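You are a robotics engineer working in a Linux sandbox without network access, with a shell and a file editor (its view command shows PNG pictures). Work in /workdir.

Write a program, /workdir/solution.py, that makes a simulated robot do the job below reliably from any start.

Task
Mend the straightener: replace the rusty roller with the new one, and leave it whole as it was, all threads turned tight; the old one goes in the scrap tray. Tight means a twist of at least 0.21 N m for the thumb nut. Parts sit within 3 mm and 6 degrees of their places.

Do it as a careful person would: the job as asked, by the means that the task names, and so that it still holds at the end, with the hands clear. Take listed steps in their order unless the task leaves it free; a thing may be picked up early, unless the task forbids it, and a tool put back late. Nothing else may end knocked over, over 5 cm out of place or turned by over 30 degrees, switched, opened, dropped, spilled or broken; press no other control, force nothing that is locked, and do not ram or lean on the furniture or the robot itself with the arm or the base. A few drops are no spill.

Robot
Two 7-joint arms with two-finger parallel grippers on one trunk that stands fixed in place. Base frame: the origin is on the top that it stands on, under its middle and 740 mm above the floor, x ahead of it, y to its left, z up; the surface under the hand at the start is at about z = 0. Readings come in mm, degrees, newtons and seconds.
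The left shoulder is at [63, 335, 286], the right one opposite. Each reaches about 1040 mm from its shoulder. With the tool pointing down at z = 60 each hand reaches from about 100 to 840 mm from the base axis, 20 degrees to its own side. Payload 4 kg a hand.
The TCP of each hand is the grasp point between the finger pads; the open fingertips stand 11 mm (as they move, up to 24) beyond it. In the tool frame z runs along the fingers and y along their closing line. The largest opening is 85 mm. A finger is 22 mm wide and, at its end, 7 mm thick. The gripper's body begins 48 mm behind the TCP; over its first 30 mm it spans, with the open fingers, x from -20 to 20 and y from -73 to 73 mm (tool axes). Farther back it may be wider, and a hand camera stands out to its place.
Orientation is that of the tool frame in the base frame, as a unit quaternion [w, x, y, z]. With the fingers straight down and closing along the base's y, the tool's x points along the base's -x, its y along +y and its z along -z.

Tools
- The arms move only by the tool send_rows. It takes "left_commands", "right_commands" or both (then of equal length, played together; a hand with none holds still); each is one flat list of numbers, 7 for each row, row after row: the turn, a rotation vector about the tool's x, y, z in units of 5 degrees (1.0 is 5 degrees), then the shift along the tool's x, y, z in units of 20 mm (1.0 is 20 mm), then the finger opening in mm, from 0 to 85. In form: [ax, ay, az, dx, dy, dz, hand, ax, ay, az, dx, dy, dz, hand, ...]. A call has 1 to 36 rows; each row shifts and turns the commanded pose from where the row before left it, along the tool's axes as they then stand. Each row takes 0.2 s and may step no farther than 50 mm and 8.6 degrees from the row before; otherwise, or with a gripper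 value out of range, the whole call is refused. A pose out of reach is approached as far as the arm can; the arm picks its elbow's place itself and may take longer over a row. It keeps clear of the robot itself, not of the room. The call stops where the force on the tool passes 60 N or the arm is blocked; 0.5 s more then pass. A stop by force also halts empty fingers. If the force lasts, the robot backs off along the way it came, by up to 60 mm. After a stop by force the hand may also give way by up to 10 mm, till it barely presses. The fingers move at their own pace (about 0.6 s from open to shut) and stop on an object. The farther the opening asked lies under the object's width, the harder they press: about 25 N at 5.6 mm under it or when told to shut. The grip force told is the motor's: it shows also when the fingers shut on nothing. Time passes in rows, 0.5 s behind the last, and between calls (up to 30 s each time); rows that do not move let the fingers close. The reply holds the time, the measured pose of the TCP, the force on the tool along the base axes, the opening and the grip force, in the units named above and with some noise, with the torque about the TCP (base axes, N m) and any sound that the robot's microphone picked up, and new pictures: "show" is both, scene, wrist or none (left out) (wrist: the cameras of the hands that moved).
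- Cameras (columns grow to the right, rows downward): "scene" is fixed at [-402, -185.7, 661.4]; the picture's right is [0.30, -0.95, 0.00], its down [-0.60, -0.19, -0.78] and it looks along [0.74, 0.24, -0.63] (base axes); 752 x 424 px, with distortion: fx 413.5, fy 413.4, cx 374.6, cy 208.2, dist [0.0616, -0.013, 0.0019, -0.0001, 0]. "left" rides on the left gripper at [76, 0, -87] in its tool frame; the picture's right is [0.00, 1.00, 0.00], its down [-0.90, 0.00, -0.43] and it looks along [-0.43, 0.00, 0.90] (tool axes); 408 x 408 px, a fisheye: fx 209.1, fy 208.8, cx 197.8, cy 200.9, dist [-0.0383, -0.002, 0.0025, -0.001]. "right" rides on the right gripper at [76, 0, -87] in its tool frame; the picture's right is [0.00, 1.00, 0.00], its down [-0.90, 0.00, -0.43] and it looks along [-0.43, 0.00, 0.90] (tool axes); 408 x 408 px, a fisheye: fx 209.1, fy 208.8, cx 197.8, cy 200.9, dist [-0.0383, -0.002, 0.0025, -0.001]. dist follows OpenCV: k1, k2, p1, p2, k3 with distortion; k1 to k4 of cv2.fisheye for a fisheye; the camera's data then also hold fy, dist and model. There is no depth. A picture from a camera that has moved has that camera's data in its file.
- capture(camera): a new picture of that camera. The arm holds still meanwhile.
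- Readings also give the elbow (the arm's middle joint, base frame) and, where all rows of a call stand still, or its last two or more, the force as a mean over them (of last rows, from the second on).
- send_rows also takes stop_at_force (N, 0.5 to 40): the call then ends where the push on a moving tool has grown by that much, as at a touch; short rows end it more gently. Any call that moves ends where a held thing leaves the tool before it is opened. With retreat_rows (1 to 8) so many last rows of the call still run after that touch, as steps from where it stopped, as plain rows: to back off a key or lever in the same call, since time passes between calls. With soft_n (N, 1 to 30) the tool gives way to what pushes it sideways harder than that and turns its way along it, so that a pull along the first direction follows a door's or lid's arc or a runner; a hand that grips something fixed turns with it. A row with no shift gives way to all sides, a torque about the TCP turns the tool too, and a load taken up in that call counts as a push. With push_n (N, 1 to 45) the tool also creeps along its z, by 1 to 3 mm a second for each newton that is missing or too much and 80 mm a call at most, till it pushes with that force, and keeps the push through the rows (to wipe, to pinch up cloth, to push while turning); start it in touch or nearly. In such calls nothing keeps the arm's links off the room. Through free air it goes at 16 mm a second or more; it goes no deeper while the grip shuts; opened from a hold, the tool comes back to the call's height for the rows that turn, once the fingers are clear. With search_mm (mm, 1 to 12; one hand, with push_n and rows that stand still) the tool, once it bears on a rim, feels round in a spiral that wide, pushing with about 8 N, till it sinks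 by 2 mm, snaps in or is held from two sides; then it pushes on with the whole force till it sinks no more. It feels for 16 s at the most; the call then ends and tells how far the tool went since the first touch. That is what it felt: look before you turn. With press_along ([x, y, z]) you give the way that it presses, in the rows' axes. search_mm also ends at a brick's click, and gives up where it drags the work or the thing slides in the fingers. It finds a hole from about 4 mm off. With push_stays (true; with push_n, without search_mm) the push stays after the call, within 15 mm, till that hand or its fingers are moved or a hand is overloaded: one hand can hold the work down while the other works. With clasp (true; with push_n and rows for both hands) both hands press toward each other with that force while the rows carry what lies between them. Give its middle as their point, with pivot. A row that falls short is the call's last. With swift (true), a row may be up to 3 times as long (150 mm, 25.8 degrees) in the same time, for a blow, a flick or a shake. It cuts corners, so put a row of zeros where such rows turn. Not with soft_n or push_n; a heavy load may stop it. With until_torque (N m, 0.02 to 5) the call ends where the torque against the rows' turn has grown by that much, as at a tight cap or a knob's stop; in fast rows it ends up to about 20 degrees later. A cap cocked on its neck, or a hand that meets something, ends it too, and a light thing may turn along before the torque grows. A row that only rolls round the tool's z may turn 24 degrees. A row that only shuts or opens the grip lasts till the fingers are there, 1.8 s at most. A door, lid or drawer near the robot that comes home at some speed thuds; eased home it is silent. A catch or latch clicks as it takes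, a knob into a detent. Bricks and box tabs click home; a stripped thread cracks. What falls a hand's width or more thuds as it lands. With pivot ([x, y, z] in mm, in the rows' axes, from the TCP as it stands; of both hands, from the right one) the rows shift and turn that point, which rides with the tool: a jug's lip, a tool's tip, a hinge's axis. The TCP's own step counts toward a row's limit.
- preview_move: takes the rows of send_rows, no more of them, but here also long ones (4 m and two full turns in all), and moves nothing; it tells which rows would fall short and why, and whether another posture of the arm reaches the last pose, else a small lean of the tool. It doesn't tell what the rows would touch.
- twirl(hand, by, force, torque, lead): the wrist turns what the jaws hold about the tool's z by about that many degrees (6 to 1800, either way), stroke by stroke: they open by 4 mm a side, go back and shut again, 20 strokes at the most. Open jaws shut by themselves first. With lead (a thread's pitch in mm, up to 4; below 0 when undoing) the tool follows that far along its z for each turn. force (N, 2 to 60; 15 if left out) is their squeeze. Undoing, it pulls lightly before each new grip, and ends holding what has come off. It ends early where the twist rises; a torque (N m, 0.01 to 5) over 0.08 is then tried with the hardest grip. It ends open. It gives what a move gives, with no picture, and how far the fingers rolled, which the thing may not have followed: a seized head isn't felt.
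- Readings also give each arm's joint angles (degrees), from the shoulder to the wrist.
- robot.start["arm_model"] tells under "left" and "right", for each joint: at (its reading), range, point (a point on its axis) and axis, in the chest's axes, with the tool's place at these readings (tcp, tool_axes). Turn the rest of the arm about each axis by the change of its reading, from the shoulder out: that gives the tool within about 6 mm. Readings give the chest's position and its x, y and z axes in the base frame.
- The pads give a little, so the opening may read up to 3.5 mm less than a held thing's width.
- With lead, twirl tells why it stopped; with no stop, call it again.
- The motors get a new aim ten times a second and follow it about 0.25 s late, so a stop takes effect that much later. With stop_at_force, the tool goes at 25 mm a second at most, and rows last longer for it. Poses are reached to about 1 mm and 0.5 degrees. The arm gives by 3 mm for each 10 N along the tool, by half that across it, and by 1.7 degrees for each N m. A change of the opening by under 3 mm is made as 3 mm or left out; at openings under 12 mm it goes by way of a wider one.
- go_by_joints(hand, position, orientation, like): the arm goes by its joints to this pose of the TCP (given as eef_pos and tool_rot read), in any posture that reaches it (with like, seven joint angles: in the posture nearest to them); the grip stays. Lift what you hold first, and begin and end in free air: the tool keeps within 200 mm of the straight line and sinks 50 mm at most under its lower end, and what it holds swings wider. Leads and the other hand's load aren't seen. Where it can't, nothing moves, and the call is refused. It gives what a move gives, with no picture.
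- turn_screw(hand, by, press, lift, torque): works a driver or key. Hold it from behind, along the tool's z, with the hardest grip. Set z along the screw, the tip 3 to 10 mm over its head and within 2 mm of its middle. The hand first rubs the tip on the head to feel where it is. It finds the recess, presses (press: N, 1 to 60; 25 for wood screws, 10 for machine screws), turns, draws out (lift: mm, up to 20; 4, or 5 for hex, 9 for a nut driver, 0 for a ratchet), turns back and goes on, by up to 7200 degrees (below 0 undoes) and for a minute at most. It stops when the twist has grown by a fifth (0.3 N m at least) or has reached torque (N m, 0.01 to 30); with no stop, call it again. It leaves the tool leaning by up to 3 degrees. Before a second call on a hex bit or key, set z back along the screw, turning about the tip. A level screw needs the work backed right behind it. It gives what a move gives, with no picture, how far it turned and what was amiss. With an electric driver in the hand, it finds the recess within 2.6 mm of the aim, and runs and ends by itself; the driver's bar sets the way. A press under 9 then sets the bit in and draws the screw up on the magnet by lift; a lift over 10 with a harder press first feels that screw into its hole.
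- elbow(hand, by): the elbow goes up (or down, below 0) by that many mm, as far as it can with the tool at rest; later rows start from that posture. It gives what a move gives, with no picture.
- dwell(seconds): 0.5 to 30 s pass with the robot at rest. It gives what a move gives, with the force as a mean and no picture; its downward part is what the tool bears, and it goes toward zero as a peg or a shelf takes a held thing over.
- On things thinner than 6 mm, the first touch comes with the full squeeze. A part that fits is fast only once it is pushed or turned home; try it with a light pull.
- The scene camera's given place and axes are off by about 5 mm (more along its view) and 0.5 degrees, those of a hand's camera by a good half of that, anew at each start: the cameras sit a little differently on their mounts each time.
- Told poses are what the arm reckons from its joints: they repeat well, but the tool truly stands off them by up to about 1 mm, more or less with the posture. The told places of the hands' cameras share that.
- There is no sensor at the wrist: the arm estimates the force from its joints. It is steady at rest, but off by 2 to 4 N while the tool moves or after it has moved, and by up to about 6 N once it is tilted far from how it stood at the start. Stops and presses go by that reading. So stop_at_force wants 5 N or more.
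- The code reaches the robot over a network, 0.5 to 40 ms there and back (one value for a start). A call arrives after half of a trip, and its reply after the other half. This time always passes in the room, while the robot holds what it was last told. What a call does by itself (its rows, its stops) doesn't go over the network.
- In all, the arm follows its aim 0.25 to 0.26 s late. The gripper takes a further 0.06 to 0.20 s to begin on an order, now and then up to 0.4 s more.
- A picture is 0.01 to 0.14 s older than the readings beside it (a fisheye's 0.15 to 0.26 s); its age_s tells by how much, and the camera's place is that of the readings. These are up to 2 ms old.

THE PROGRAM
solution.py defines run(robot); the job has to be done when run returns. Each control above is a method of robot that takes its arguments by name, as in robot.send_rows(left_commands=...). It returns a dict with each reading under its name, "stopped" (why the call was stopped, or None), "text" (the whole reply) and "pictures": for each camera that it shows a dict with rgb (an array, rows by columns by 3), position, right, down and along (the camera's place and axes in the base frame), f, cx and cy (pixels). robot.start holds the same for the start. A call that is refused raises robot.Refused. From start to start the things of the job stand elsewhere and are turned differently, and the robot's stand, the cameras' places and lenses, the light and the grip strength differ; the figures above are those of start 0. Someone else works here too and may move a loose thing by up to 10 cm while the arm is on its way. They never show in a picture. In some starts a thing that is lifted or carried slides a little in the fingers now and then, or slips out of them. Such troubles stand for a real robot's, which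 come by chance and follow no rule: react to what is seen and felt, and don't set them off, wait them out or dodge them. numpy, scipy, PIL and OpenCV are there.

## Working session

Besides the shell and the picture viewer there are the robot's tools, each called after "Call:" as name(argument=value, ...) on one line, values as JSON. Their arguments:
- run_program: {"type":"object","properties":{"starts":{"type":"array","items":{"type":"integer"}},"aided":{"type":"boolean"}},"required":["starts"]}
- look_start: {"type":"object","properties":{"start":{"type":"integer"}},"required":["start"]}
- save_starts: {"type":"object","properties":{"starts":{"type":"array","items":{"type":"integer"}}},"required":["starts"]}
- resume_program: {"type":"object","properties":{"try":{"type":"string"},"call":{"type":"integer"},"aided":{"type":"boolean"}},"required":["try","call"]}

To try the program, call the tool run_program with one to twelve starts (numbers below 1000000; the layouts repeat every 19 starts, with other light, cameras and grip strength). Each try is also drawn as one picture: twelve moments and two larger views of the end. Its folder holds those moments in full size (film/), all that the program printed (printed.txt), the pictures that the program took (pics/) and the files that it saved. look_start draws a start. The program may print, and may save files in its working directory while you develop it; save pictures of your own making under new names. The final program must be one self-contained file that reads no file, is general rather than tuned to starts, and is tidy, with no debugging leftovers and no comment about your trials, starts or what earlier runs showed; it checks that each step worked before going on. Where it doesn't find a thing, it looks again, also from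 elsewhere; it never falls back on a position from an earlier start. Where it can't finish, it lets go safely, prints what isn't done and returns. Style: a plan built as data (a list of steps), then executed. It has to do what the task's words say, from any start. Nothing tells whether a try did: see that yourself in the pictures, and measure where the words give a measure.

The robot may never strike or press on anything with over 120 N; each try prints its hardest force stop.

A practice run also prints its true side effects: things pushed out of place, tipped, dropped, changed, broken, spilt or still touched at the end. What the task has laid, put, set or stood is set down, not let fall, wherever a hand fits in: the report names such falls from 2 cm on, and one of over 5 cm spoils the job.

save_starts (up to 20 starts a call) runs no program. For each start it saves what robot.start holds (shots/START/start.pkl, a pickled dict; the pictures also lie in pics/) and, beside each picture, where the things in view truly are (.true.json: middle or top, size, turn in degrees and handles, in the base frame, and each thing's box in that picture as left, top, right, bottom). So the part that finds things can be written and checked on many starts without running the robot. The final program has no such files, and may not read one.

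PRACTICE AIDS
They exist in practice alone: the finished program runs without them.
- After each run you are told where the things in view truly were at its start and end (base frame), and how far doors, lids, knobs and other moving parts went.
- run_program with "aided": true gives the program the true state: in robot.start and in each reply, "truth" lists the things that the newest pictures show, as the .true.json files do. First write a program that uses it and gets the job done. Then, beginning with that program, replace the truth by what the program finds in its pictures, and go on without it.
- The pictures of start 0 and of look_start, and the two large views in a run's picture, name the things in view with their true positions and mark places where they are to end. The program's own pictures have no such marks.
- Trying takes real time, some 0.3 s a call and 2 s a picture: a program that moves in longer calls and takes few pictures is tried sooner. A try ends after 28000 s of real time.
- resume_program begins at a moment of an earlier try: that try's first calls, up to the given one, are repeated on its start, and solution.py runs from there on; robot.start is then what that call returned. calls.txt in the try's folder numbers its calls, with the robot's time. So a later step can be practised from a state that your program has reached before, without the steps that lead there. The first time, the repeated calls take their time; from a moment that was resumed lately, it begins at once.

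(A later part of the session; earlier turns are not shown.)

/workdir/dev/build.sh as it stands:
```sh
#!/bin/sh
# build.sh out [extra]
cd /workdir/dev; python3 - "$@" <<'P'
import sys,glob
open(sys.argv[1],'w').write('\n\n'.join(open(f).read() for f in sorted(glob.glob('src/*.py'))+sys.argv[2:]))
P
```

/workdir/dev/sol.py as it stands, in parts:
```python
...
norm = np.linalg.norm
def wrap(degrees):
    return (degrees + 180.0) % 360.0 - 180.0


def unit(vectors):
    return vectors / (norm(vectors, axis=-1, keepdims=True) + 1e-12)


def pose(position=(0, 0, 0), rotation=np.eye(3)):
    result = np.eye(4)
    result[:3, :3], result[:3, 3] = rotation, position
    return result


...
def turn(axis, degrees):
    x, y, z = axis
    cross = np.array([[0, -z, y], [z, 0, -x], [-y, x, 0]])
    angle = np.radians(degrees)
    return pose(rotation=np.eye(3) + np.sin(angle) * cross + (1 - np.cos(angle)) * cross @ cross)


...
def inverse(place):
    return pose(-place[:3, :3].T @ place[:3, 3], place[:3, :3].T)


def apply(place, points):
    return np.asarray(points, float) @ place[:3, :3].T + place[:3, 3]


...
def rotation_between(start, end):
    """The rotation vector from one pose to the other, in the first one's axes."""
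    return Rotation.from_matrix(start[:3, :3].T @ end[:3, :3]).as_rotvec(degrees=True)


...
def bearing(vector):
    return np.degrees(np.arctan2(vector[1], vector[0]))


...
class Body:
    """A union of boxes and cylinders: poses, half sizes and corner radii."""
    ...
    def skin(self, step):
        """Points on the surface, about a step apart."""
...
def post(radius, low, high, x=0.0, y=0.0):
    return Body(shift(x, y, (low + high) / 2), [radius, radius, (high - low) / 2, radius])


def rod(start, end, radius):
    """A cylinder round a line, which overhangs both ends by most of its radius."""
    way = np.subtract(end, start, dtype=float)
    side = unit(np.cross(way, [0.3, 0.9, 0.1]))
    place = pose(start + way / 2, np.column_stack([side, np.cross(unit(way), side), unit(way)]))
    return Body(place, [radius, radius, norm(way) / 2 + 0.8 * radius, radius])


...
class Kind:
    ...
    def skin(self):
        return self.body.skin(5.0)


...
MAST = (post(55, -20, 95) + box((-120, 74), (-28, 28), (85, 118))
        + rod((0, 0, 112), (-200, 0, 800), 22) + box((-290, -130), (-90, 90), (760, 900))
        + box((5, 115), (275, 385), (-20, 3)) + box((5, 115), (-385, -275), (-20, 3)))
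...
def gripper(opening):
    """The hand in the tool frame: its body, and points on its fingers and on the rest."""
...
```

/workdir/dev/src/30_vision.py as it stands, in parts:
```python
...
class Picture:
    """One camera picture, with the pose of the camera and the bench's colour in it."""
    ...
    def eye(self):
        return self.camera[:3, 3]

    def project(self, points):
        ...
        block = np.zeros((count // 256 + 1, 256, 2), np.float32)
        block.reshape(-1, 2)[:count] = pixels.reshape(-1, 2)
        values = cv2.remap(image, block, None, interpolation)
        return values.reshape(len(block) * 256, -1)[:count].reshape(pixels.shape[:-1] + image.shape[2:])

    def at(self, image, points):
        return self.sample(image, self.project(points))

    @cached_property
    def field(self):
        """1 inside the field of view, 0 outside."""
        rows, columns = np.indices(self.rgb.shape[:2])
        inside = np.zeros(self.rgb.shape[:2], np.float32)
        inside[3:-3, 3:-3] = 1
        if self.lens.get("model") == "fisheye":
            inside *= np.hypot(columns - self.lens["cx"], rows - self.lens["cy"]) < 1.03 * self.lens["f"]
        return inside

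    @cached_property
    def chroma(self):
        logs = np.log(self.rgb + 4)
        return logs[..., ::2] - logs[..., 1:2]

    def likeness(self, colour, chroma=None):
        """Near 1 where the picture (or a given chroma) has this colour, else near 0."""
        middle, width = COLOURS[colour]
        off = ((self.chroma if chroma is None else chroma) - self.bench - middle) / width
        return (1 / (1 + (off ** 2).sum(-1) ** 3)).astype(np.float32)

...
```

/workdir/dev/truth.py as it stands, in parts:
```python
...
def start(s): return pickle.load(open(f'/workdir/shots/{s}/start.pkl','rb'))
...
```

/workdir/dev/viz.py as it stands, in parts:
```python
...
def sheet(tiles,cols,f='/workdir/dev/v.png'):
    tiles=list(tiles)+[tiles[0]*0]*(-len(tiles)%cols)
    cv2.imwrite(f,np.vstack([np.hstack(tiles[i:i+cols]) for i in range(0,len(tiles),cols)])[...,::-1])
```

```bash
cd /workdir/dev; cat xlib.py kin0.py; cat v1.py; cat viz.py; cat truth.py col.py; cat mont.py
```

```text
import numpy as np, cv2, pickle, time
from scipy.spatial.transform import Rotation as Rot
def qR(q): return Rot.from_quat([q[1],q[2],q[3],q[0]]).as_matrix()
def down(az,tilt=0.0):
    """tool pointing down, camera side (tool x) towards azimuth az; tilt>0 swings fingers towards the camera side"""
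    a=np.radians(az); x=np.array([np.cos(a),np.sin(a),0]); z=np.array([0,0,-1.0])
    return np.column_stack([x,np.cross(z,x),z])@Rot.from_euler('y',tilt,degrees=True).as_matrix()
class X:
    def __init__(s,robot):
        s.r=robot; s.last=robot.start; s.open={h:min(85,robot.start[h+'_finger_gap']) for h in('left','right')}; s.shots=[]
    def pose(s,h): return np.array(s.last[h+'_eef_pos']),qR(s.last[h+'_tool_rot'])
    def call(s,n,h,full=False,**k):
        t=time.time()
        r=getattr(s.r,n)(**k)
        if h+'_eef_pos' in r: s.last=r
        ex={a:b for a,b in r.items() if not a.startswith(('left_','right_','chest')) and a not in('text','pictures','truth','t') and b is not None and 'allow a turn' not in a and not a.startswith('stopped in')}
        if not getattr(s,'quiet',0): print(n[:4],r.get('t'),*[r.get(h+'_'+a) for a in('eef_pos','force','ft_torque','finger_gap','grasp_force')],str(ex)[:170] if ex else '')
        if full: print(r['text'])
        return r
    def rows(s,h,p,R,op,step=30,turn=8,hold=0):
        p0,R0=s.pose(h); p=np.array(p,float)
        rv=Rot.from_matrix(R0.T@R).as_rotvec()
        n=max(1,int(np.ceil(max(np.linalg.norm(p-p0)/step,np.degrees(np.linalg.norm(rv))/turn))))
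        out=[];Rc=R0
        for i in range(n):
            out.append([*np.degrees(rv/n)/5,*(Rc.T@(p-p0)/n/20),op]); Rc=Rc@Rot.from_rotvec(rv/n).as_matrix()
        return out+[[0]*6+[op]]*hold
    def move(s,h,p,R=None,op=None,step=30,hold=0,full=False,**k):
        if R is None: R=s.pose(h)[1]
        if op is not None: s.open[h]=op
        rows=s.rows(h,p,R,s.open[h],step,hold=hold)
        for i in range(0,len(rows),36):
            r=s.call('send_rows',h,full,**{h+'_commands':[float(v) for row in rows[i:i+36] for v in row]},**k)
        return r
    def still(s,h,n,op=None,full=False,**k):
        if op is not None: s.open[h]=op
        return s.call('send_rows',h,full,**{h+'_commands':[0,0,0,0,0,0,float(s.open[h])]*n},**k)
    def shot(s,h,tag=''):
        r=s.r.capture(camera=h); P=dict(r['pictures'][h])
        if h!='scene':
            if h+'_eef_pos' in r: s.last=r
            P['tcp'],P['R']=s.pose(h); P['gap']=s.last[h+'_finger_gap']
        P['tag']=tag; P['hand']=h; P['truth']=r.get('truth'); s.shots.append(P)
        pickle.dump(s.shots,open('shots.pkl','wb'))
        return r
    def fine(s,h,p,R=None,n=3,**k):
        if R is None: R=s.pose(h)[1]
        s.move(h,p,R,**k)
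        for i in range(n):
            q,Q=s.pose(h); e=np.degrees(Rot.from_matrix(R@Q.T).as_rotvec()); print('   err',np.round(q-p,2),np.round(e,2))
            if np.abs(q-p).max()<0.3: break
            s.move(h,p,R)
def spin(axis, degrees):
    x,y,z=axis; a=np.radians(degrees); K=np.array([[0,-z,y],[z,0,-x],[-y,x,0]])
    return np.eye(3)+np.sin(a)*K+(1-np.cos(a))*K@K
def wrap(a): return (a+180.0)%360.0-180.0
class Chain:
    def __init__(s,start,side):
        m=start['arm_model'][side]; A=np.array(start['chest axes']); o=np.array(start['chest position'])
        s.at=np.array(m['at']); s.range=np.array(m['range']); s.points=np.array(m['point'])@A+o
        s.axes=np.array(m['axis'])@A; s.axes/=np.linalg.norm(s.axes,axis=1)[:,None]
        s.tcp=np.array(m['tcp'])@A+o; s.R=Rot.from_matrix((np.array(m['tool_axes'])@A).T).as_matrix()
    def fk(s,q):
        R,t=np.eye(3),np.zeros(3); P=[];A=[]
        for p,a,d in zip(s.points,s.axes,q-s.at):
            P.append(R@p+t);A.append(R@a); S=spin(a,d); t=t+R@(p-S@p); R=R@S
        return np.array(P),np.array(A),R@s.tcp+t,R@s.R
    def ik(s,p,R,sw=0.):
        w=p-309*R[:,2]-s.points[0]
        q=np.array([np.degrees(np.arctan2(w[1],w[0]))*s.axes[0,2]+sw*.8,30,sw,100,0,50,0.])
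        free=[0,1,3,4,5,6]
        _,A,_,Q=s.fk(q); q[6]=np.degrees(np.arctan2(np.cross(Q[:,0],R[:,0])@A[6],Q[:,0]@R[:,0]))
        for i in range(40):
            P,A,t,Q=s.fk(q); e=np.r_[(p-t)/300,Rot.from_matrix(R@Q.T).as_rotvec()]
            if np.linalg.norm(e)<1e-3: return wrap(q)
            J=np.c_[np.cross(A,t-P)/300,A].T[:,free]
            d=np.linalg.solve(J.T@J+1e-3*np.eye(6),J.T@e); q[free]+=np.degrees(d*min(1,.5/np.abs(d).max()))
class Y(X):
    def __init__(s,robot,model=None):
        X.__init__(s,robot); s.aim={h:X.pose(s,h) for h in('left','right')}
        s.chain={h:Chain(model or robot.start,h) for h in s.aim}
    def rows(s,h,p,R,op,step=30,turn=8,hold=0):
        p0,R0=s.aim[h]; p=np.array(p,float)
        rv=Rot.from_matrix(R0.T@R).as_rotvec()
        n=max(1,int(np.ceil(max(np.linalg.norm(p-p0)/step,np.degrees(np.linalg.norm(rv))/turn))))
        out=[];Rc=R0
        for i in range(n):
            out.append([*np.degrees(rv/n)/5,*(Rc.T@(p-p0)/n/20),op]); Rc=Rc@Rot.from_rotvec(rv/n).as_matrix()
        return out+[[0]*6+[op]]*hold
    def err(s,h):
        return
        q,Q=s.pose(h);p,R=s.aim[h]; print('      err',np.round(q-p,2),np.round(np.degrees(Rot.from_matrix(Q@R.T).as_rotvec()),2))
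    def move(s,h,p,R=None,**k):
        if R is None: R=s.aim[h][1]
        r=X.move(s,h,p,R,**k); s.aim[h]=(np.array(p,float),R)
        if r['stopped']: s.aim[h][0][2]=s.pose(h)[0][2]
        s.err(h); return r
    def go(s,h,p,R):
        p=np.array(p,float); q=Rot.from_matrix(R).as_quat(); like=s.chain[h].ik(p,R)
        s.call('go_by_joints',h,hand=h,position=list(p),orientation=[q[3],*q[:3]],like=list(like)); s.aim[h]=(p,R); s.err(h)
    def roll(s,h,by,rate=23.9,**k):
        n=int(np.ceil(abs(by)/rate)); r=s.call('send_rows',h,**{h+'_commands':[0,0,by/n/5,0,0,0,s.open[h]]*n},**k)
        if r['stopped']: by=np.degrees(Rot.from_matrix(s.aim[h][1].T@s.pose(h)[1]).as_rotvec()[2])
        s.aim[h]=(s.aim[h][0],s.aim[h][1]@spin([0,0,1],by)); s.err(h); return r
    def z(s,h,z,**k): return s.move(h,[*s.aim[h][0][:2],z],**k)
from sol import *; from viz import *; import pickle,time
np.set_printoptions(suppress=True,linewidth=200,precision=2)
def load(run,corr=np.eye(4)):
    out=[]
    for d in pickle.load(open(f'../runs/{run}/shots.pkl','rb')):
        if d['hand']=='scene':continue
        T=pose(d['tcp'],d['R']); p=Picture(d,(-.1,.17),corr,gripper(round(d['gap']))[0].at(T)); p.tag=d['tag']; p.tool=T; out.append(p)
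    return out
F=shift(313.9,-117.9,-5.4)@turn(Z,-87.2)
A=load('002_start2')[3:8]+load('005_start2')[4:6]
t=time.time()
P0=F@shift(z=PLATE_SEAT)
v=fit_outlines(PLATE,A,lambda v:[p.told@inverse(motion(v[:6]))@inverse(p.told)@nudged(P0,v[6:12]) for p in A],[3,3,3,.5,.5,.5,5,5,.01,0,0,3],reaches=(8,5,3,2,2))
print(v,time.time()-t); C=motion(v[:6]); P1=nudged(P0,v[6:]); F=P1@shift(z=-PLATE_SEAT)
if __name__=='__main__':
  A=load('002_start2',C)[3:8]+load('005_start2',C)[4:6]
  tiles=[]
  for p in A:
    o=Outline(p,PLATE,P1); off,cl=o.edge_offsets(2); hole=(np.abs(o.points[:,:2])<[127,37]).all(1); print(p.tag,round(o.quality(),2),np.median(off[~hole]).round(2),np.std(off[~hole&(cl>.8)]).round(2),np.median(off[hole]).round(2))
  tiles+=[draw(A[1],[Outline(A[1],PLATE,P1)],400),draw(A[3],[Outline(A[3],PLATE,P1),Outline(A[3],Kind(PLATE.body,prism(rectangle(30,7,3),8,34),'',0),P1)],400)]
  def show(kind,pics,pl,fr=(5,5,0,0,0,20),bl=Body()):
    if kind is NUT: pl=max((refine(kind,pics,pl@turn(Z,a),bl,fr) for a in(0,15,30)),key=lambda r:r[1])[0]
    t=time.time();pl,q=refine(kind,pics,pl,bl,fr); pts=apply(pl,kind.skin); pts=pts[pics[0].shows(pts,kind.body.at(pl))]
    print(kind.colour,pl[:3,3],apply(inverse(F),pl[:3,3]),apply(inverse(pics[0].tool),pl[:3,3]),round(q,2),np.median(pics[0].at(pics[0].chroma,pts),0)-pics[0].bench,round(time.time()-t,3))
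    for p in pics: tiles.append(draw(p,[Outline(p,kind,pl,bl)],400))
  show(NUT,[A[1],A[6]],F@shift(112,-22,75),(5,5,3,0,0,20))
  B=load('006_start2',C); D=load('008_start2',C)
  show(NUT,[B[2]],shift(407,-173,-5.4)); show(WASHER,[B[6]],shift(403.2,-103.4,-5.4)); show(WASHER,[D[2]],shift(403.2,-103.4,-5.4)); show(WASHER,[B[5]],shift(297.2,-231,118.3-24.5))
  show(COLLAR,[D[4]],F@shift(-37,-22,80)); show(NEW_ROLLER,[D[10]],shift(355,-301,-5.4)); show(RUSTY_ROLLER,[D[5]],F@shift(-37,-22,20))
  K=Kind(FRAME,np.vstack([prism(rectangle(135,48,5),0,20),prism(rectangle(158,12,5),0,7)]+[prism(circle(5.5)+p,20,PIN_TOP) for p in PINS]+[prism(circle(9)+p,20,59.5) for p in STUDS]+[prism(circle(4)+p,60,STUD_TOP) for p in STUDS]),'',0)
  tiles.append(draw(D[1],[Outline(D[1],K,F)],400))
  sheet(tiles,4)
import cv2,numpy as np
def draw(pic,outs,size=260,half=None,text='',centre=None):
    px=np.vstack([o.pixels for o in outs]) if outs else np.zeros((0,2))
    if len(px)==0: px=np.array([[0,0],[408,408.]])
    c=(px.min(0)+px.max(0))/2 if centre is None else centre; half=half or (np.ptp(px,axis=0).max()/2+10); k=size/2/half
    M=np.array([[k,0,size/2-k*c[0]],[0,k,size/2-k*c[1]]])
    im=cv2.warpAffine(np.asarray(pic.lens['rgb']),M,(size,size),flags=cv2.INTER_CUBIC).astype(float)
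    im=(255*(im/max(np.percentile(im,99.5),1)).clip(0,1)**.7).astype(np.uint8)
    for o in outs:
        for p in o.pixels@M[:,:2].T+M[:,2]: cv2.circle(im,(int(p[0]*16),int(p[1]*16)),12,(255,0,0),-1,cv2.LINE_AA,4)
    for i,t in enumerate(text.split('\n')): cv2.putText(im,t,(2,12+13*i),0,.42,(0,255,0),1,cv2.LINE_AA)
    return im
def sheet(tiles,cols,f='/workdir/dev/v.png'):
    tiles=list(tiles)+[tiles[0]*0]*(-len(tiles)%cols)
    cv2.imwrite(f,np.vstack([np.hstack(tiles[i:i+cols]) for i in range(0,len(tiles),cols)])[...,::-1])
import json,pickle,glob
def things(s):
    out=[]
    for f in sorted(glob.glob(f'/workdir/shots/{s}/pics/*.true.json')):
        for t in json.load(open(f))['things']:
            t={k:v for k,v in t.items() if k!='box'}
            if t not in out: out.append(t)
    return out
def start(s): return pickle.load(open(f'/workdir/shots/{s}/start.pkl','rb'))
if __name__=='__main__':
    for s in range(19):
        d=start(s)
        print('==',s,d['left_eef_pos'],d['right_eef_pos'],d['pictures']['scene']['position'],d['chest position'])
        for t in sorted(things(s),key=lambda t:t['name']):
            if t['name'] in('scrap','black washer'):continue
            print('  ',t['name'],[int(x) for x in t.get('centre',t.get('top'))],[int(x) for x in t['size']],int(t['yaw']),t.get('tilt'),t.get('foot_top_z'))
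from truth import *; from cam import *; import cv2
tiles=[]
def allthings(s):
    T=things(s%19)
    for t in things(s%19+19):
        if not any(t['name']==u['name'] and np.linalg.norm(np.subtract(t.get('centre',t.get('top')),u.get('centre',u.get('top'))))<5 for u in T): T.append(t)
    return T
if __name__=='__main__':
  for s in range(0,38):
    d=start(s)
    for cam in ('left','right')[s%2:s%2+1]:
        P=d['pictures'][cam]; tiles.append(cv2.resize(P['rgb'],(204,204),interpolation=cv2.INTER_AREA))
  tiles+=[tiles[0]*0]*2
  cv2.imwrite('v.png',np.vstack([np.hstack(tiles[i:i+8]) for i in range(0,40,8)])[...,::-1])
  S={}
  for s in range(38):
    d=start(s);T=allthings(s); pl=[t for t in T if t['name']=='bridge plate'][0]; z0=pl['foot_top_z'][0]-60
    def W(t,pts):
        a=np.radians(t['yaw']); F=np.array([[np.cos(a),-np.sin(a),0],[np.sin(a),np.cos(a),0],[0,0,1]]); return np.array([*t['centre'][:2],z0])+np.array(pts,float)@F.T
    lf=[t for t in T if t['name']=='leaflet'][0]
    pts={'plate':W(pl,[(x,0,68) for x in(-90,-70,-60,60,70,90)]),'table':W(pl,[(x,y,0) for x in(-100,-50,0,50,100) for y in (-90,100)]),'paper':W(lf,[(x,-96+.45*l,.89*l) for x in(-200,-150,-100,0,100,150,200) for l in(20,130,150)])}
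    for t in T:
        if t['name']=='scrap tray': pts['tray']=W(t,[(x,y,10) for x in(-15,15) for y in(-10,10)])
        if t['name']=='roller' and t['centre'][2]<z0+25: pts['roller']=W(t,[(13,0,30),(-13,0,30),(0,13,30),(0,-13,30)])
    for cam,P in d['pictures'].items():
        im=cv2.GaussianBlur(P['rgb'].astype(float),(0,0),1); row={}
        for k,X in pts.items():
            uv=project(P,X); ok=(uv>3).all(1)&(uv<np.array(im.shape[1::-1])-3).all(1)
            if cam!='scene': ok&=(np.hypot(*(uv-204).T)<205)&(uv[:,1]<230)
            if ok.mean()>.6: row[k]=np.median(im[uv[ok,1].round().astype(int),uv[ok,0].round().astype(int)],0)
        if cam!='scene': row['grip']=np.median(im[360:390,180:215].reshape(-1,3),0)
        for k,c in row.items():
            l=np.log(c+4); S.setdefault((cam=='scene',k),[]).append([l[0]-l[1],l[2]-l[1],l[2]-l[0],c[1]])
            if 'table' in row and k!='table': l=l-np.log(row['table']+4); S.setdefault((cam=='scene',k+'-table'),[]).append([l[0]-l[1],l[2]-l[1],l[2]-l[0],l[1]])
  np.set_printoptions(suppress=True,linewidth=200,precision=2)
  for k in sorted(S): print(k,len(S[k]),*np.percentile(S[k],[0,10,50,90,100],axis=0).T)
import sys,glob
from PIL import Image,ImageDraw
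# mont.py out cols scale [crop=l,t,r,b] files...
out,cols,sc=sys.argv[1],int(sys.argv[2]),float(sys.argv[3]); fs=sys.argv[4:]; crop=None; gam=1
while '=' in fs[0]:
    k,v=fs.pop(0).split('=')
    if k=='crop': crop=tuple(map(int,v.split(',')))
    if k=='g': gam=float(v)
ims=[]
for f in fs:
    im=Image.open(f).convert('RGB')
    if crop: im=im.crop(crop)
    if gam!=1: im=im.point(lambda v:int(255*(v/255)**gam))
    im=im.resize((int(im.width*sc),int(im.height*sc)),Image.BICUBIC); ImageDraw.Draw(im).text((2,2),'/'.join(f.replace('/pics','').split('/')[-2:]),fill=(255,255,0)); ims.append(im)
w=max(i.width for i in ims);h=max(i.height for i in ims)
M=Image.new('RGB',(w*cols,h*((len(ims)+cols-1)//cols)))
for i,im in enumerate(ims): M.paste(im,(w*(i%cols),h*(i//cols)))
M.save(out)
```

```bash
cd /workdir; python3 dev/mont.py dev/v.png 3 0.85 shots/0/pics/*scene.png shots/5/pics/*scene.png shots/13/pics/*scene.png shots/16/pics/*scene.png shots/2/pics/*scene.png shots/15/pics/*scene.png; cat dev/e6.py; ls shots/0/pics; cat shots/2/pics/*scene.true.json | head -c 3500
```

```text
def run(robot):
    x=Y(robot); h='right'; x.open[h]=26
    c=np.array([313.9,-117.9,-5.4]); yaw=-87.2
    a=np.radians(yaw); F=np.array([[np.cos(a),-np.sin(a),0],[np.sin(a),np.cos(a),0],[0,0,1]])
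    W=lambda *p:c+F@np.array(p,float)
    x.quiet=1
    def st(tag):
        r=x.last; p,R=x.pose(h); print(tag,np.round(F.T@(p-W(112,-22,0)),1),'az %.1f'%np.degrees(np.arctan2(R[1,0],R[0,0])),r['right_force'],r['right_ft_torque'][2],r['right_finger_gap'],(r['stopped'] or '')[:130],r['text'].split(']]')[-1][:0],[k for k in r if 'sound' in k or 'hear' in k])
    x.z(h,130); x.go(h,W(112,-22,130),down(20)); x.roll(h,-100); x.shot(h,'nut held')
    x.move(h,W(112,-22,120),hold=1); x.move(h,W(112,-22,112),step=1.5,hold=1); st('set')
    for i in range(14):
        r=x.roll(h,200,rate=15,until_torque=0.35); st('roll')
        if r['stopped']: break
        z=x.pose(h)[0][2]
        if i<3:
            x.z(h,z+3); st('  pull')
            if x.pose(h)[0][2]>z+2: x.roll(h,-200); x.z(h,z-2); continue
        x.z(h,z); x.still(h,1,op=44); x.roll(h,-200); x.still(h,1,op=26); x.z(h,z-1.5)
    print(r['text'].split(']]')[-1])
    for i in range(14):
        r=x.roll(h,4 if i<6 else 15,rate=2); st('more'); print(r['text'].split(']]')[-1].strip(),end='')
    x.shot(h,'tight')
000_left.json
000_left.png
000_left.true.json
000_right.json
000_right.png
000_right.true.json
000_scene.json
000_scene.png
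000_scene.true.json
{"time_s": 0.0, "things": [{"name": "roller", "centre": [332.0, -43.0, 30.0], "size": [40.0, 40.0, 30.0], "yaw": -87.0, "tilt": 0, "foot_top_z": [15.0, 45.0]}, {"name": "roller", "centre": [336.0, -117.0, 30.0], "size": [40.0, 40.0, 30.0], "yaw": -87.0, "tilt": 0, "foot_top_z": [15.0, 45.0]}, {"name": "roller", "centre": [339.0, -191.0, 30.0], "size": [40.0, 40.0, 30.0], "yaw": -87.0, "tilt": 0, "foot_top_z": [15.0, 45.0]}, {"name": "roller", "centre": [355.0, -301.0, 10.0], "size": [40.0, 40.0, 30.0], "yaw": 136.0, "tilt": 0, "foot_top_z": [-5.0, 25.0], "box": [410, 342, 435, 374]}, {"name": "roller", "centre": [293.0, -156.0, 30.0], "size": [40.0, 40.0, 30.0], "yaw": -87.0, "tilt": 0, "foot_top_z": [15.0, 45.0], "box": [342, 287, 357, 310]}, {"name": "bridge plate", "centre": [314.0, -118.0, 71.0], "size": [256.0, 76.0, 34.0], "yaw": -87.0, "tilt": 0, "foot_top_z": [54.0, 88.0], "box": [312, 216, 410, 329]}, {"name": "black washer", "centre": [286.0, -7.0, 65.0], "size": [24.0, 24.0, 5.0], "yaw": -87.0, "tilt": 0, "foot_top_z": [62.0, 67.0], "box": [316, 226, 329, 234]}, {"name": "black washer", "centre": [297.0, -231.0, 65.0], "size": [24.0, 24.0, 5.0], "yaw": -87.0, "tilt": 0, "foot_top_z": [62.0, 67.0], "box": [365, 312, 379, 321]}, {"name": "thumb nut", "centre": [286.0, -7.0, 81.0], "size": [33.0, 33.0, 28.0], "yaw": -87.0, "tilt": 0, "foot_top_z": [67.0, 95.0], "box": [313, 213, 331, 232]}, {"name": "thumb nut", "centre": [297.0, -231.0, 83.0], "size": [33.0, 33.0, 28.0], "yaw": 127.0, "tilt": 0, "foot_top_z": [69.0, 97.0], "box": [362, 295, 383, 317]}, {"name": "rusty roller", "centre": [290.0, -82.0, 30.0], "size": [40.0, 40.0, 30.0], "yaw": -87.0, "tilt": 0, "foot_top_z": [15.0, 45.0], "box": [326, 260, 340, 282]}, {"name": "scrap", "top":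 [311.0, 226.0, -1.0], "size": [124.0, 104.0], "yaw": -85.0}, {"name": "leaflet", "centre": [615.0, -184.0, 127.0], "size": [420.0, 193.0, 265.0], "yaw": -77.0, "tilt": 0, "foot_top_z": [-5.0, 260.0], "box": [409, 93, 695, 376]}, {"name": "scrap tray", "centre": [311.0, 226.0, 12.0], "size": [130.0, 110.0, 35.0], "yaw": -85.0, "tilt": 0, "foot_top_z": [-5.0, 30.0], "box": [277, 155, 335, 207]}]}
```

View /workdir/dev/v.png

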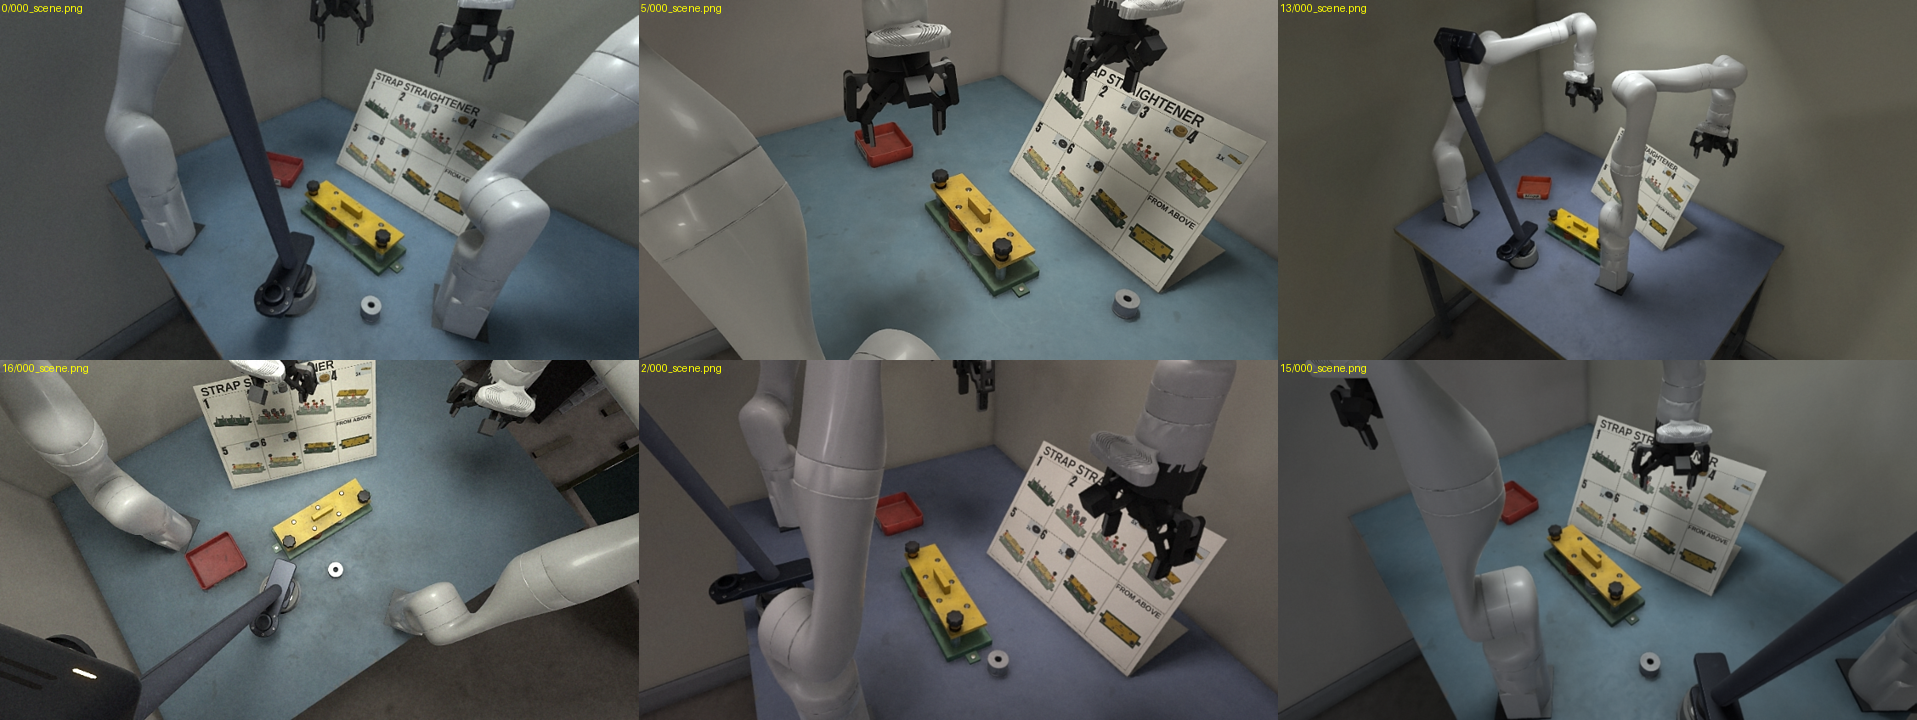

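```bash
cd /workdir/dev; python3 -c "
from truth import *
import numpy as np
np.set_printoptions(suppress=True,linewidth=200,precision=2)
d=start(2); m=d['arm_model']['right']
for k in m: print(k,np.array(m[k]).tolist())
print([k for k in d])
print({k:v for k,v in d['pictures']['right'].items() if k!='rgb'})
for s in range(19):
    d=start(s); print(s,d['left_eef_pos'],d['right_eef_pos'],np.round(d['left_joint angles']),np.round(d['right_joint angles']))
"; cat ../runs/009_start2/printed.txt | cut -c1-170 | head -50
```

```text
at [34.73, 25.05, 71.22, 82.58, -23.64, 88.94, -144.94]
range [[-175.0, 175.0], [-126.0, 126.0], [-175.0, 175.0], [2.0, 145.0], [-175.0, 175.0], [-117.0, 117.0], [-175.0, 175.0]]
point [[60.0, -330.0, -128.3], [63.1, -334.4, 0.0], [139.9, -288.9, 190.6], [216.4, -233.4, 378.7], [390.1, -348.6, 372.3], [476.8, -409.4, 370.4], [477.0, -409.3, 202.9]]
axis [[0.0, 0.0, 1.0], [-0.5696, 0.8219, 0.0], [-0.348, -0.2412, -0.906], [0.5216, 0.7532, -0.4008], [-0.8174, 0.5757, 0.0182], [0.5758, 0.8176, 0.0], [-0.0003, 0.0002, 1.0]]
slides [False, False, False, False, False, False, False]
tcp [477.0, -409.3, 60.9]
tool_axes [[-1.0, 0.0016, -0.0003], [0.0016, 1.0, -0.0002], [0.0003, -0.0002, -1.0]]
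['stopped', 'text', 't', 'left_eef_pos', 'left_tool_rot', 'left_force', 'left_ft_torque', 'left_finger_gap', 'left_grasp_force', 'left_joint angles', 'left_elbow', 'right_eef_pos', 'right_tool_rot', 'right_force', 'right_ft_torque', 'right_finger_gap', 'right_grasp_force', 'right_joint angles', 'right_elbow', 'chest position', 'chest axes', 'pictures', 'arm_model']
{'position': array([ 399.7, -409.3,  433.1]), 'right': array([ 0.,  1., -0.]), 'down': array([ 0.9 , -0.  ,  0.43]), 'along': array([ 0.43, -0.  , -0.9 ]), 'f': 209.1, 'cx': 197.8, 'cy': 200.9, 'fy': 208.8, 'dist': array([-0.04, -0.  ,  0.  , -0.  ]), 'model': 'fisheye', 'age_s': 0.258}
0 [458.5, 32.4, 385.1] [384.5, -252.1, 360.6] [ 30.  27. -13.  58.   6.  96. 139.] [124. -30.  76.  95.  29.  92. 131.]
1 [490.4, 440.6, 337.4] [376.2, -2.9, 328.4] [  22.   24.   57.   80.  -20.   86. -146.] [ 47.  20.   1.  78.  -0.  82. 135.]
2 [455.9, 62.0, 376.6] [476.8, -409.3, 346.7] [ 26.  24. -13.  64.   5.  93. 142.] [  35.   25.   71.   83.  -24.   89. -145.]
3 [458.4, -36.7, 375.4] [424.2, -454.0, 295.3] [ 44.  33.   4.  48.  -2.  99. 139.] [  25.   16.   57.   97.  -14.   75. -145.]
4 [412.2, 422.1, 331.9] [456.6, -54.8, 275.6] [  25.    9.   48.   95.   -7.   79. -157.] [ 25.  26. -15.  80.   7.  75. 140.]
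5 [400.5, 226.0, 323.0] [444.4, -117.4, 307.2] [-40.  34. -94.  95.  34.  88. 124.] [  7.  22. -32.  83.  11.  78. 141.]
6 [397.4, 231.2, 375.2] [435.6, -146.4, 333.2] [-43.  26. -90.  87.  26.  93. 134.] [ -0.  18. -37.  83.  11.  82. 143.]
7 [492.1, 230.6, 274.7] [402.9, -221.6, 341.7] [-17.  26. -45.  87.  19.  75. 150.] [-13.   9. -36.  92.   6.  81. 156.]
8 [430.3, 162.5, 269.9] [405.4, -217.3, 351.1] [ -5.  20. -40.  94.  14.  71. 142.] [-16.  10. -41.  90.   7.  82. 155.]
9 [388.2, 245.2, 317.8] [363.3, -96.5, 371.7] [134. -44.  70. 101.  41.  96. 114.] [ 20.  11. -21.  84.   4.  86. 139.]
10 [459.3, -11.5, 381.8] [420.4, -410.6, 342.8] [ 41.  31.   1.  51.  -1.  98. 140.] [  49.   22.   88.   93.  -22.   87. -140.]
11 [439.7, 446.6, 267.8] [375.8, -2.7, 290.8] [  25.   20.   56.   98.  -17.   71. -144.] [ 46.  21.  -0.  84.   0.  76. 134.]
12 [413.6, 200.9, 366.6] [415.2, -197.7, 376.5] [-10.  12. -38.  85.   7.  86. 152.] [-12.  12. -41.  83.   8.  88. 151.]
13 [460.0, -0.1, 378.7] [369.5, -517.8, 378.5] [ 36.  30.  -8.  54.   4.  96. 138.] [  -7.    6.   28.   87.   -3.   87. -145.]
14 [403.3, 364.1, 325.3] [458.3, -37.0, 361.8] [112. -40.  73.  99.  38.  94. 139.] [ 28.  26. -14.  63.   6.  91. 139.]
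15 [340.9, 526.8, 375.8] [373.8, 43.1, 249.4] [ -16.    4.   21.   90.   -1.   86. -143.] [ 48.  27.  -2.  82.   1.  71. 129.]
16 [362.7, 97.9, 349.2] [458.5, -292.0, 306.7] [ 21.  11. -20.  88.   4.  82. 139.] [-44.  36. -84.  90.  36.  87. 138.]
17 [374.8, 265.6, 358.8] [373.0, -49.9, 339.2] [-59.  18. -90.  94.  18.  86. 148.] [ 36.  15.  -7.  83.   2.  82. 136.]
18 [459.3, 24.0, 376.7] [471.0, -480.5, 285.1] [ 33.  27.  -9.  58.   4.  94. 140.] [  14.   23.   50.   89.  -18.   76. -142.]
set [ -0.6  -0.5 115.1] az 119.9 [-3.3, 0.9, 7.0] -0.02 32.0   []
roll [  0.6   0.2 114.4] az -80.2 [-0.9, -2.4, 5.9] 0.04 32.0   []
  pull [  0.6   0.2 114.5] az -80.0 [1.7, -3.0, -10.0] -0.02 32.0   []
roll [ -0.3   0.  114.4] az -79.9 [-2.7, 1.4, 3.9] 0.02 32.8   []
  pull [ -0.3   0.  114.5] az -80.0 [-0.8, 2.4, -8.3] 0.0 32.8   []
roll [ -0.5  -0.2 114.6] az -80.1 [-2.8, -0.7, 4.1] 0.05 32.8   []
  pull [ -0.5  -0.2 114.6] az -80.1 [-0.9, 0.6, -8.5] 0.04 32.8   []
roll [ -0.7  -0.3 114.1] az -80.3 [-4.2, -1.0, 4.9] -0.03 32.0   []
roll [-5.00e-01 -1.00e-01  1.14e+02] az -80.2 [-3.0, -1.1, 0.3] 0.14 32.8   []
roll [ -0.7  -0.3 113.7] az -80.3 [-4.1, -0.5, 4.3] 0.08 32.8   []
roll [ -0.8  -0.2 113.1] az -80.5 [-3.0, -2.4, 3.4] -0.15 32.0   []
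roll [ -0.7  -0.3 112.9] az -80.8 [-2.7, 0.0, 2.5] -0.03 32.8   []
roll [ -0.7  -0.2 112.7] az -80.6 [-3.1, 0.6, 4.1] -0.1 32.8   []
roll [-6.000e-01 -1.000e-01  1.121e+02] az -80.8 [-2.9, -1.3, 3.3] 0.02 32.0   []
roll [ -0.4  -0.2 111.9] az -54.3 [-3.0, -2.0, 0.0] -0.26 32.8 stopped in row 14 (right hand): the torque grew by the amount asked; the commanded pose is now the measured

stopped in row 14 (right hand): the torque grew by the amount asked; the commanded pose is now the measured one
more [ -0.3  -0.3 112.2] az -56.7 [3.9, 2.5, -3.1] 0.45 32.8   []
more [ -0.3  -0.2 112.1] az -60.4 [4.4, 1.7, -3.2] 0.49 32.8   []
more [ -0.4  -0.2 112. ] az -64.2 [-3.2, -1.0, 0.7] 0.72 32.8   []
more [-2.000e-01 -1.000e-01  1.119e+02] az -67.9 [-0.5, -0.6, -0.8] 0.79 32.8   []
more [-2.000e-01 -1.000e-01  1.117e+02] az -71.8 [-4.4, -2.9, 8.6] 0.92 32.8   []
more [-1.000e-01  0.000e+00  1.113e+02] az -75.7 [3.8, -1.7, -1.6] 0.64 32.8   []
more [-1.00e-01  0.00e+00  1.11e+02] az -90.1 [2.0, -1.2, -0.1] 1.12 32.8   []
more [-1.00e-01  0.00e+00  1.11e+02] az -105.5 [0.6, 0.2, 0.2] 1.18 32.4   []
more [ -0.4   0.2 111. ] az -119.3 [2.5, -1.5, 0.4] 1.79 32.4   []
more [ -0.4   0.3 110.9] az -134.7 [1.7, -1.2, -0.8] 1.78 32.8   []
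more [-1.00e-01  3.00e-01  1.11e+02] az -150.5 [1.4, -2.2, -0.8] 1.07 32.0   []
more [ -0.3   1.  111.1] az -164.7 [4.5, -1.5, 0.3] 1.65 32.8   []
more [1.000e-01 6.000e-01 1.112e+02] az 179.2 [5.0, -0.7, -1.5] 1.05 32.4   []
more [-1.000e-01  1.000e-01  1.112e+02] az 165.9 [3.3, -2.6, -0.8] 1.48 32.8   []
```

```bash
cd /workdir/dev; cat > src/25_arm.py <<'E'
# ---------------------------------------------------------------- kinematics

def pointing_down(position, azimuth, tilt=0.0):
    """A tool pose with the camera on the side of the azimuth; a tilt swings the fingers that way."""
    return pose(position) @ turn(Z, azimuth) @ turn(X, 180) @ turn(Y, tilt)


class Arm:
    """The joints of one arm."""

    def __init__(self, start, side):
        model = start["arm_model"][side]
        chest = pose(start["chest position"], np.transpose(start["chest axes"]))
        self.rest, self.limits = np.array(model["at"]), np.array(model["range"])
        self.points = apply(chest, model["point"])
        self.axes = unit(np.array(model["axis"]) @ chest[:3, :3].T)
        self.tool = chest @ pose(model["tcp"], Rotation.from_matrix(np.transpose(model["tool_axes"])).as_matrix())
        self.foot = self.points[0] * (1, 1, 0)
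        self.column = post(48, -20, 335, *self.foot[:2])

    def posture(self, joints):
        """A point on each joint's axis, those axes, and the pose of the tool."""
        moved, points, axes = np.eye(4), [], []
        for point, axis, angle in zip(self.points, self.axes, joints - self.rest):
            points.append(moved[:3, :3] @ point + moved[:3, 3])
            axes.append(moved[:3, :3] @ axis)
            step = turn(axis, angle)
            step[:3, 3] = point - step[:3, :3] @ point
            moved = moved @ step
        return np.array(points), np.array(axes), moved @ self.tool

    def solve(self, tool):
        """The joint angles that reach this tool pose with the elbow up, or None."""
        wrist = apply(tool @ inverse(self.tool), self.points[5])
        if not 200 < norm((wrist - self.foot)[:2]) or norm(wrist - self.points[1]) > 745:
            return None
        joints = np.array([bearing(wrist - self.foot) * self.axes[0, 2], 30, 0, 100, 0, 50, 0])
        _, axes, reached = self.posture(joints)
        joints[6] = bearing([reached[:3, 0] @ tool[:3, 0], np.cross(reached[:3, 0], tool[:3, 0]) @ axes[6]])
        free = [0, 1, 3, 4, 5, 6]
        for _ in range(15):
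            points, axes, reached = self.posture(joints)
            error = np.concatenate([(tool - reached)[:3, 3] / 300,
                                    reached[:3, :3] @ np.radians(rotation_between(reached, tool))])
            if norm(error) < 2e-3:
                joints = wrap(joints)
                within = (joints > self.limits[:, 0] + 5) & (joints < self.limits[:, 1] - 5)
                return joints if within.all() and joints[3] > 16 else None
            jacobian = np.hstack([np.cross(axes, reached[:3, 3] - points) / 300, axes])[free]
            step = np.linalg.solve(jacobian @ jacobian.T + 1e-3 * np.eye(6), jacobian @ error)
            joints[free] += np.degrees(step * min(1, 0.5 / np.abs(step).max()))
        return None

    def links(self, joints):
        """Points along the upper arm and the forearm."""
        shoulder, elbow, wrist = self.posture(joints)[0][[1, 3, 5]]
        return np.vstack([np.linspace(shoulder, elbow, 12)[4:], np.linspace(elbow, wrist, 9)])

    def body(self, joints, opening):
        points, _, tool = self.posture(joints)
        return (self.column + rod(points[1], points[3], 52) + rod(points[3], points[5], 48)
                + rod(points[5], points[6], 40) + gripper(round(opening))[0].at(tool))
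E
python3 - <<'E'
import re
s=open('src/30_vision.py').read()
s=s.replace('''    @cached_property
    def chroma(self):''','''    @cached_property
    def clear(self):
        """1 where the picture shows something other than the robot, else 0."""
        clear = self.field.copy()
        for place, size in zip(self.robot.poses, self.robot.sizes):
            points = Body(place, size).skin(40.0)
            points = points[unit(points - self.eye) @ self.camera[:3, 2] > 0.4]
            if len(points) > 2 and norm(points - self.eye, axis=1).min() > 25:
                cv2.fillConvexPoly(clear, cv2.convexHull(self.project(points).round().astype(np.int32)), 0)
        return clear

    @cached_property
    def chroma(self):''')
open('src/30_vision.py','w').write(s)
E
./build.sh sol.py; cat > f1.py <<'E'
from sol import *; from truth import *; from viz import sheet
def pics(s):
    d=start(s); body=MAST
    for h in('left','right'): body=body+Arm(d,h).body(np.array(d[h+'_joint angles']),85)
    return {k:Picture(v,robot=body) for k,v in d['pictures'].items()}
if __name__=='__main__':
    T=[]
    for s in (0,2,5,13,15,16):
        P=pics(s); row=[]
        for k in('scene','left'):
            p=P[k]; im=(255*(p.lens['rgb']/255)**.7).astype(np.uint8); e=cv2.Canny((p.clear*255).astype(np.uint8),50,100)>0; im[e]=(255,0,0)
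            row.append(cv2.resize(im,(int(im.shape[1]*340/im.shape[0]),340),interpolation=cv2.INTER_AREA))
        T.append(np.hstack(row))
    sheet(T,2)
E
python3 f1.py
```

```text
(no output)
```

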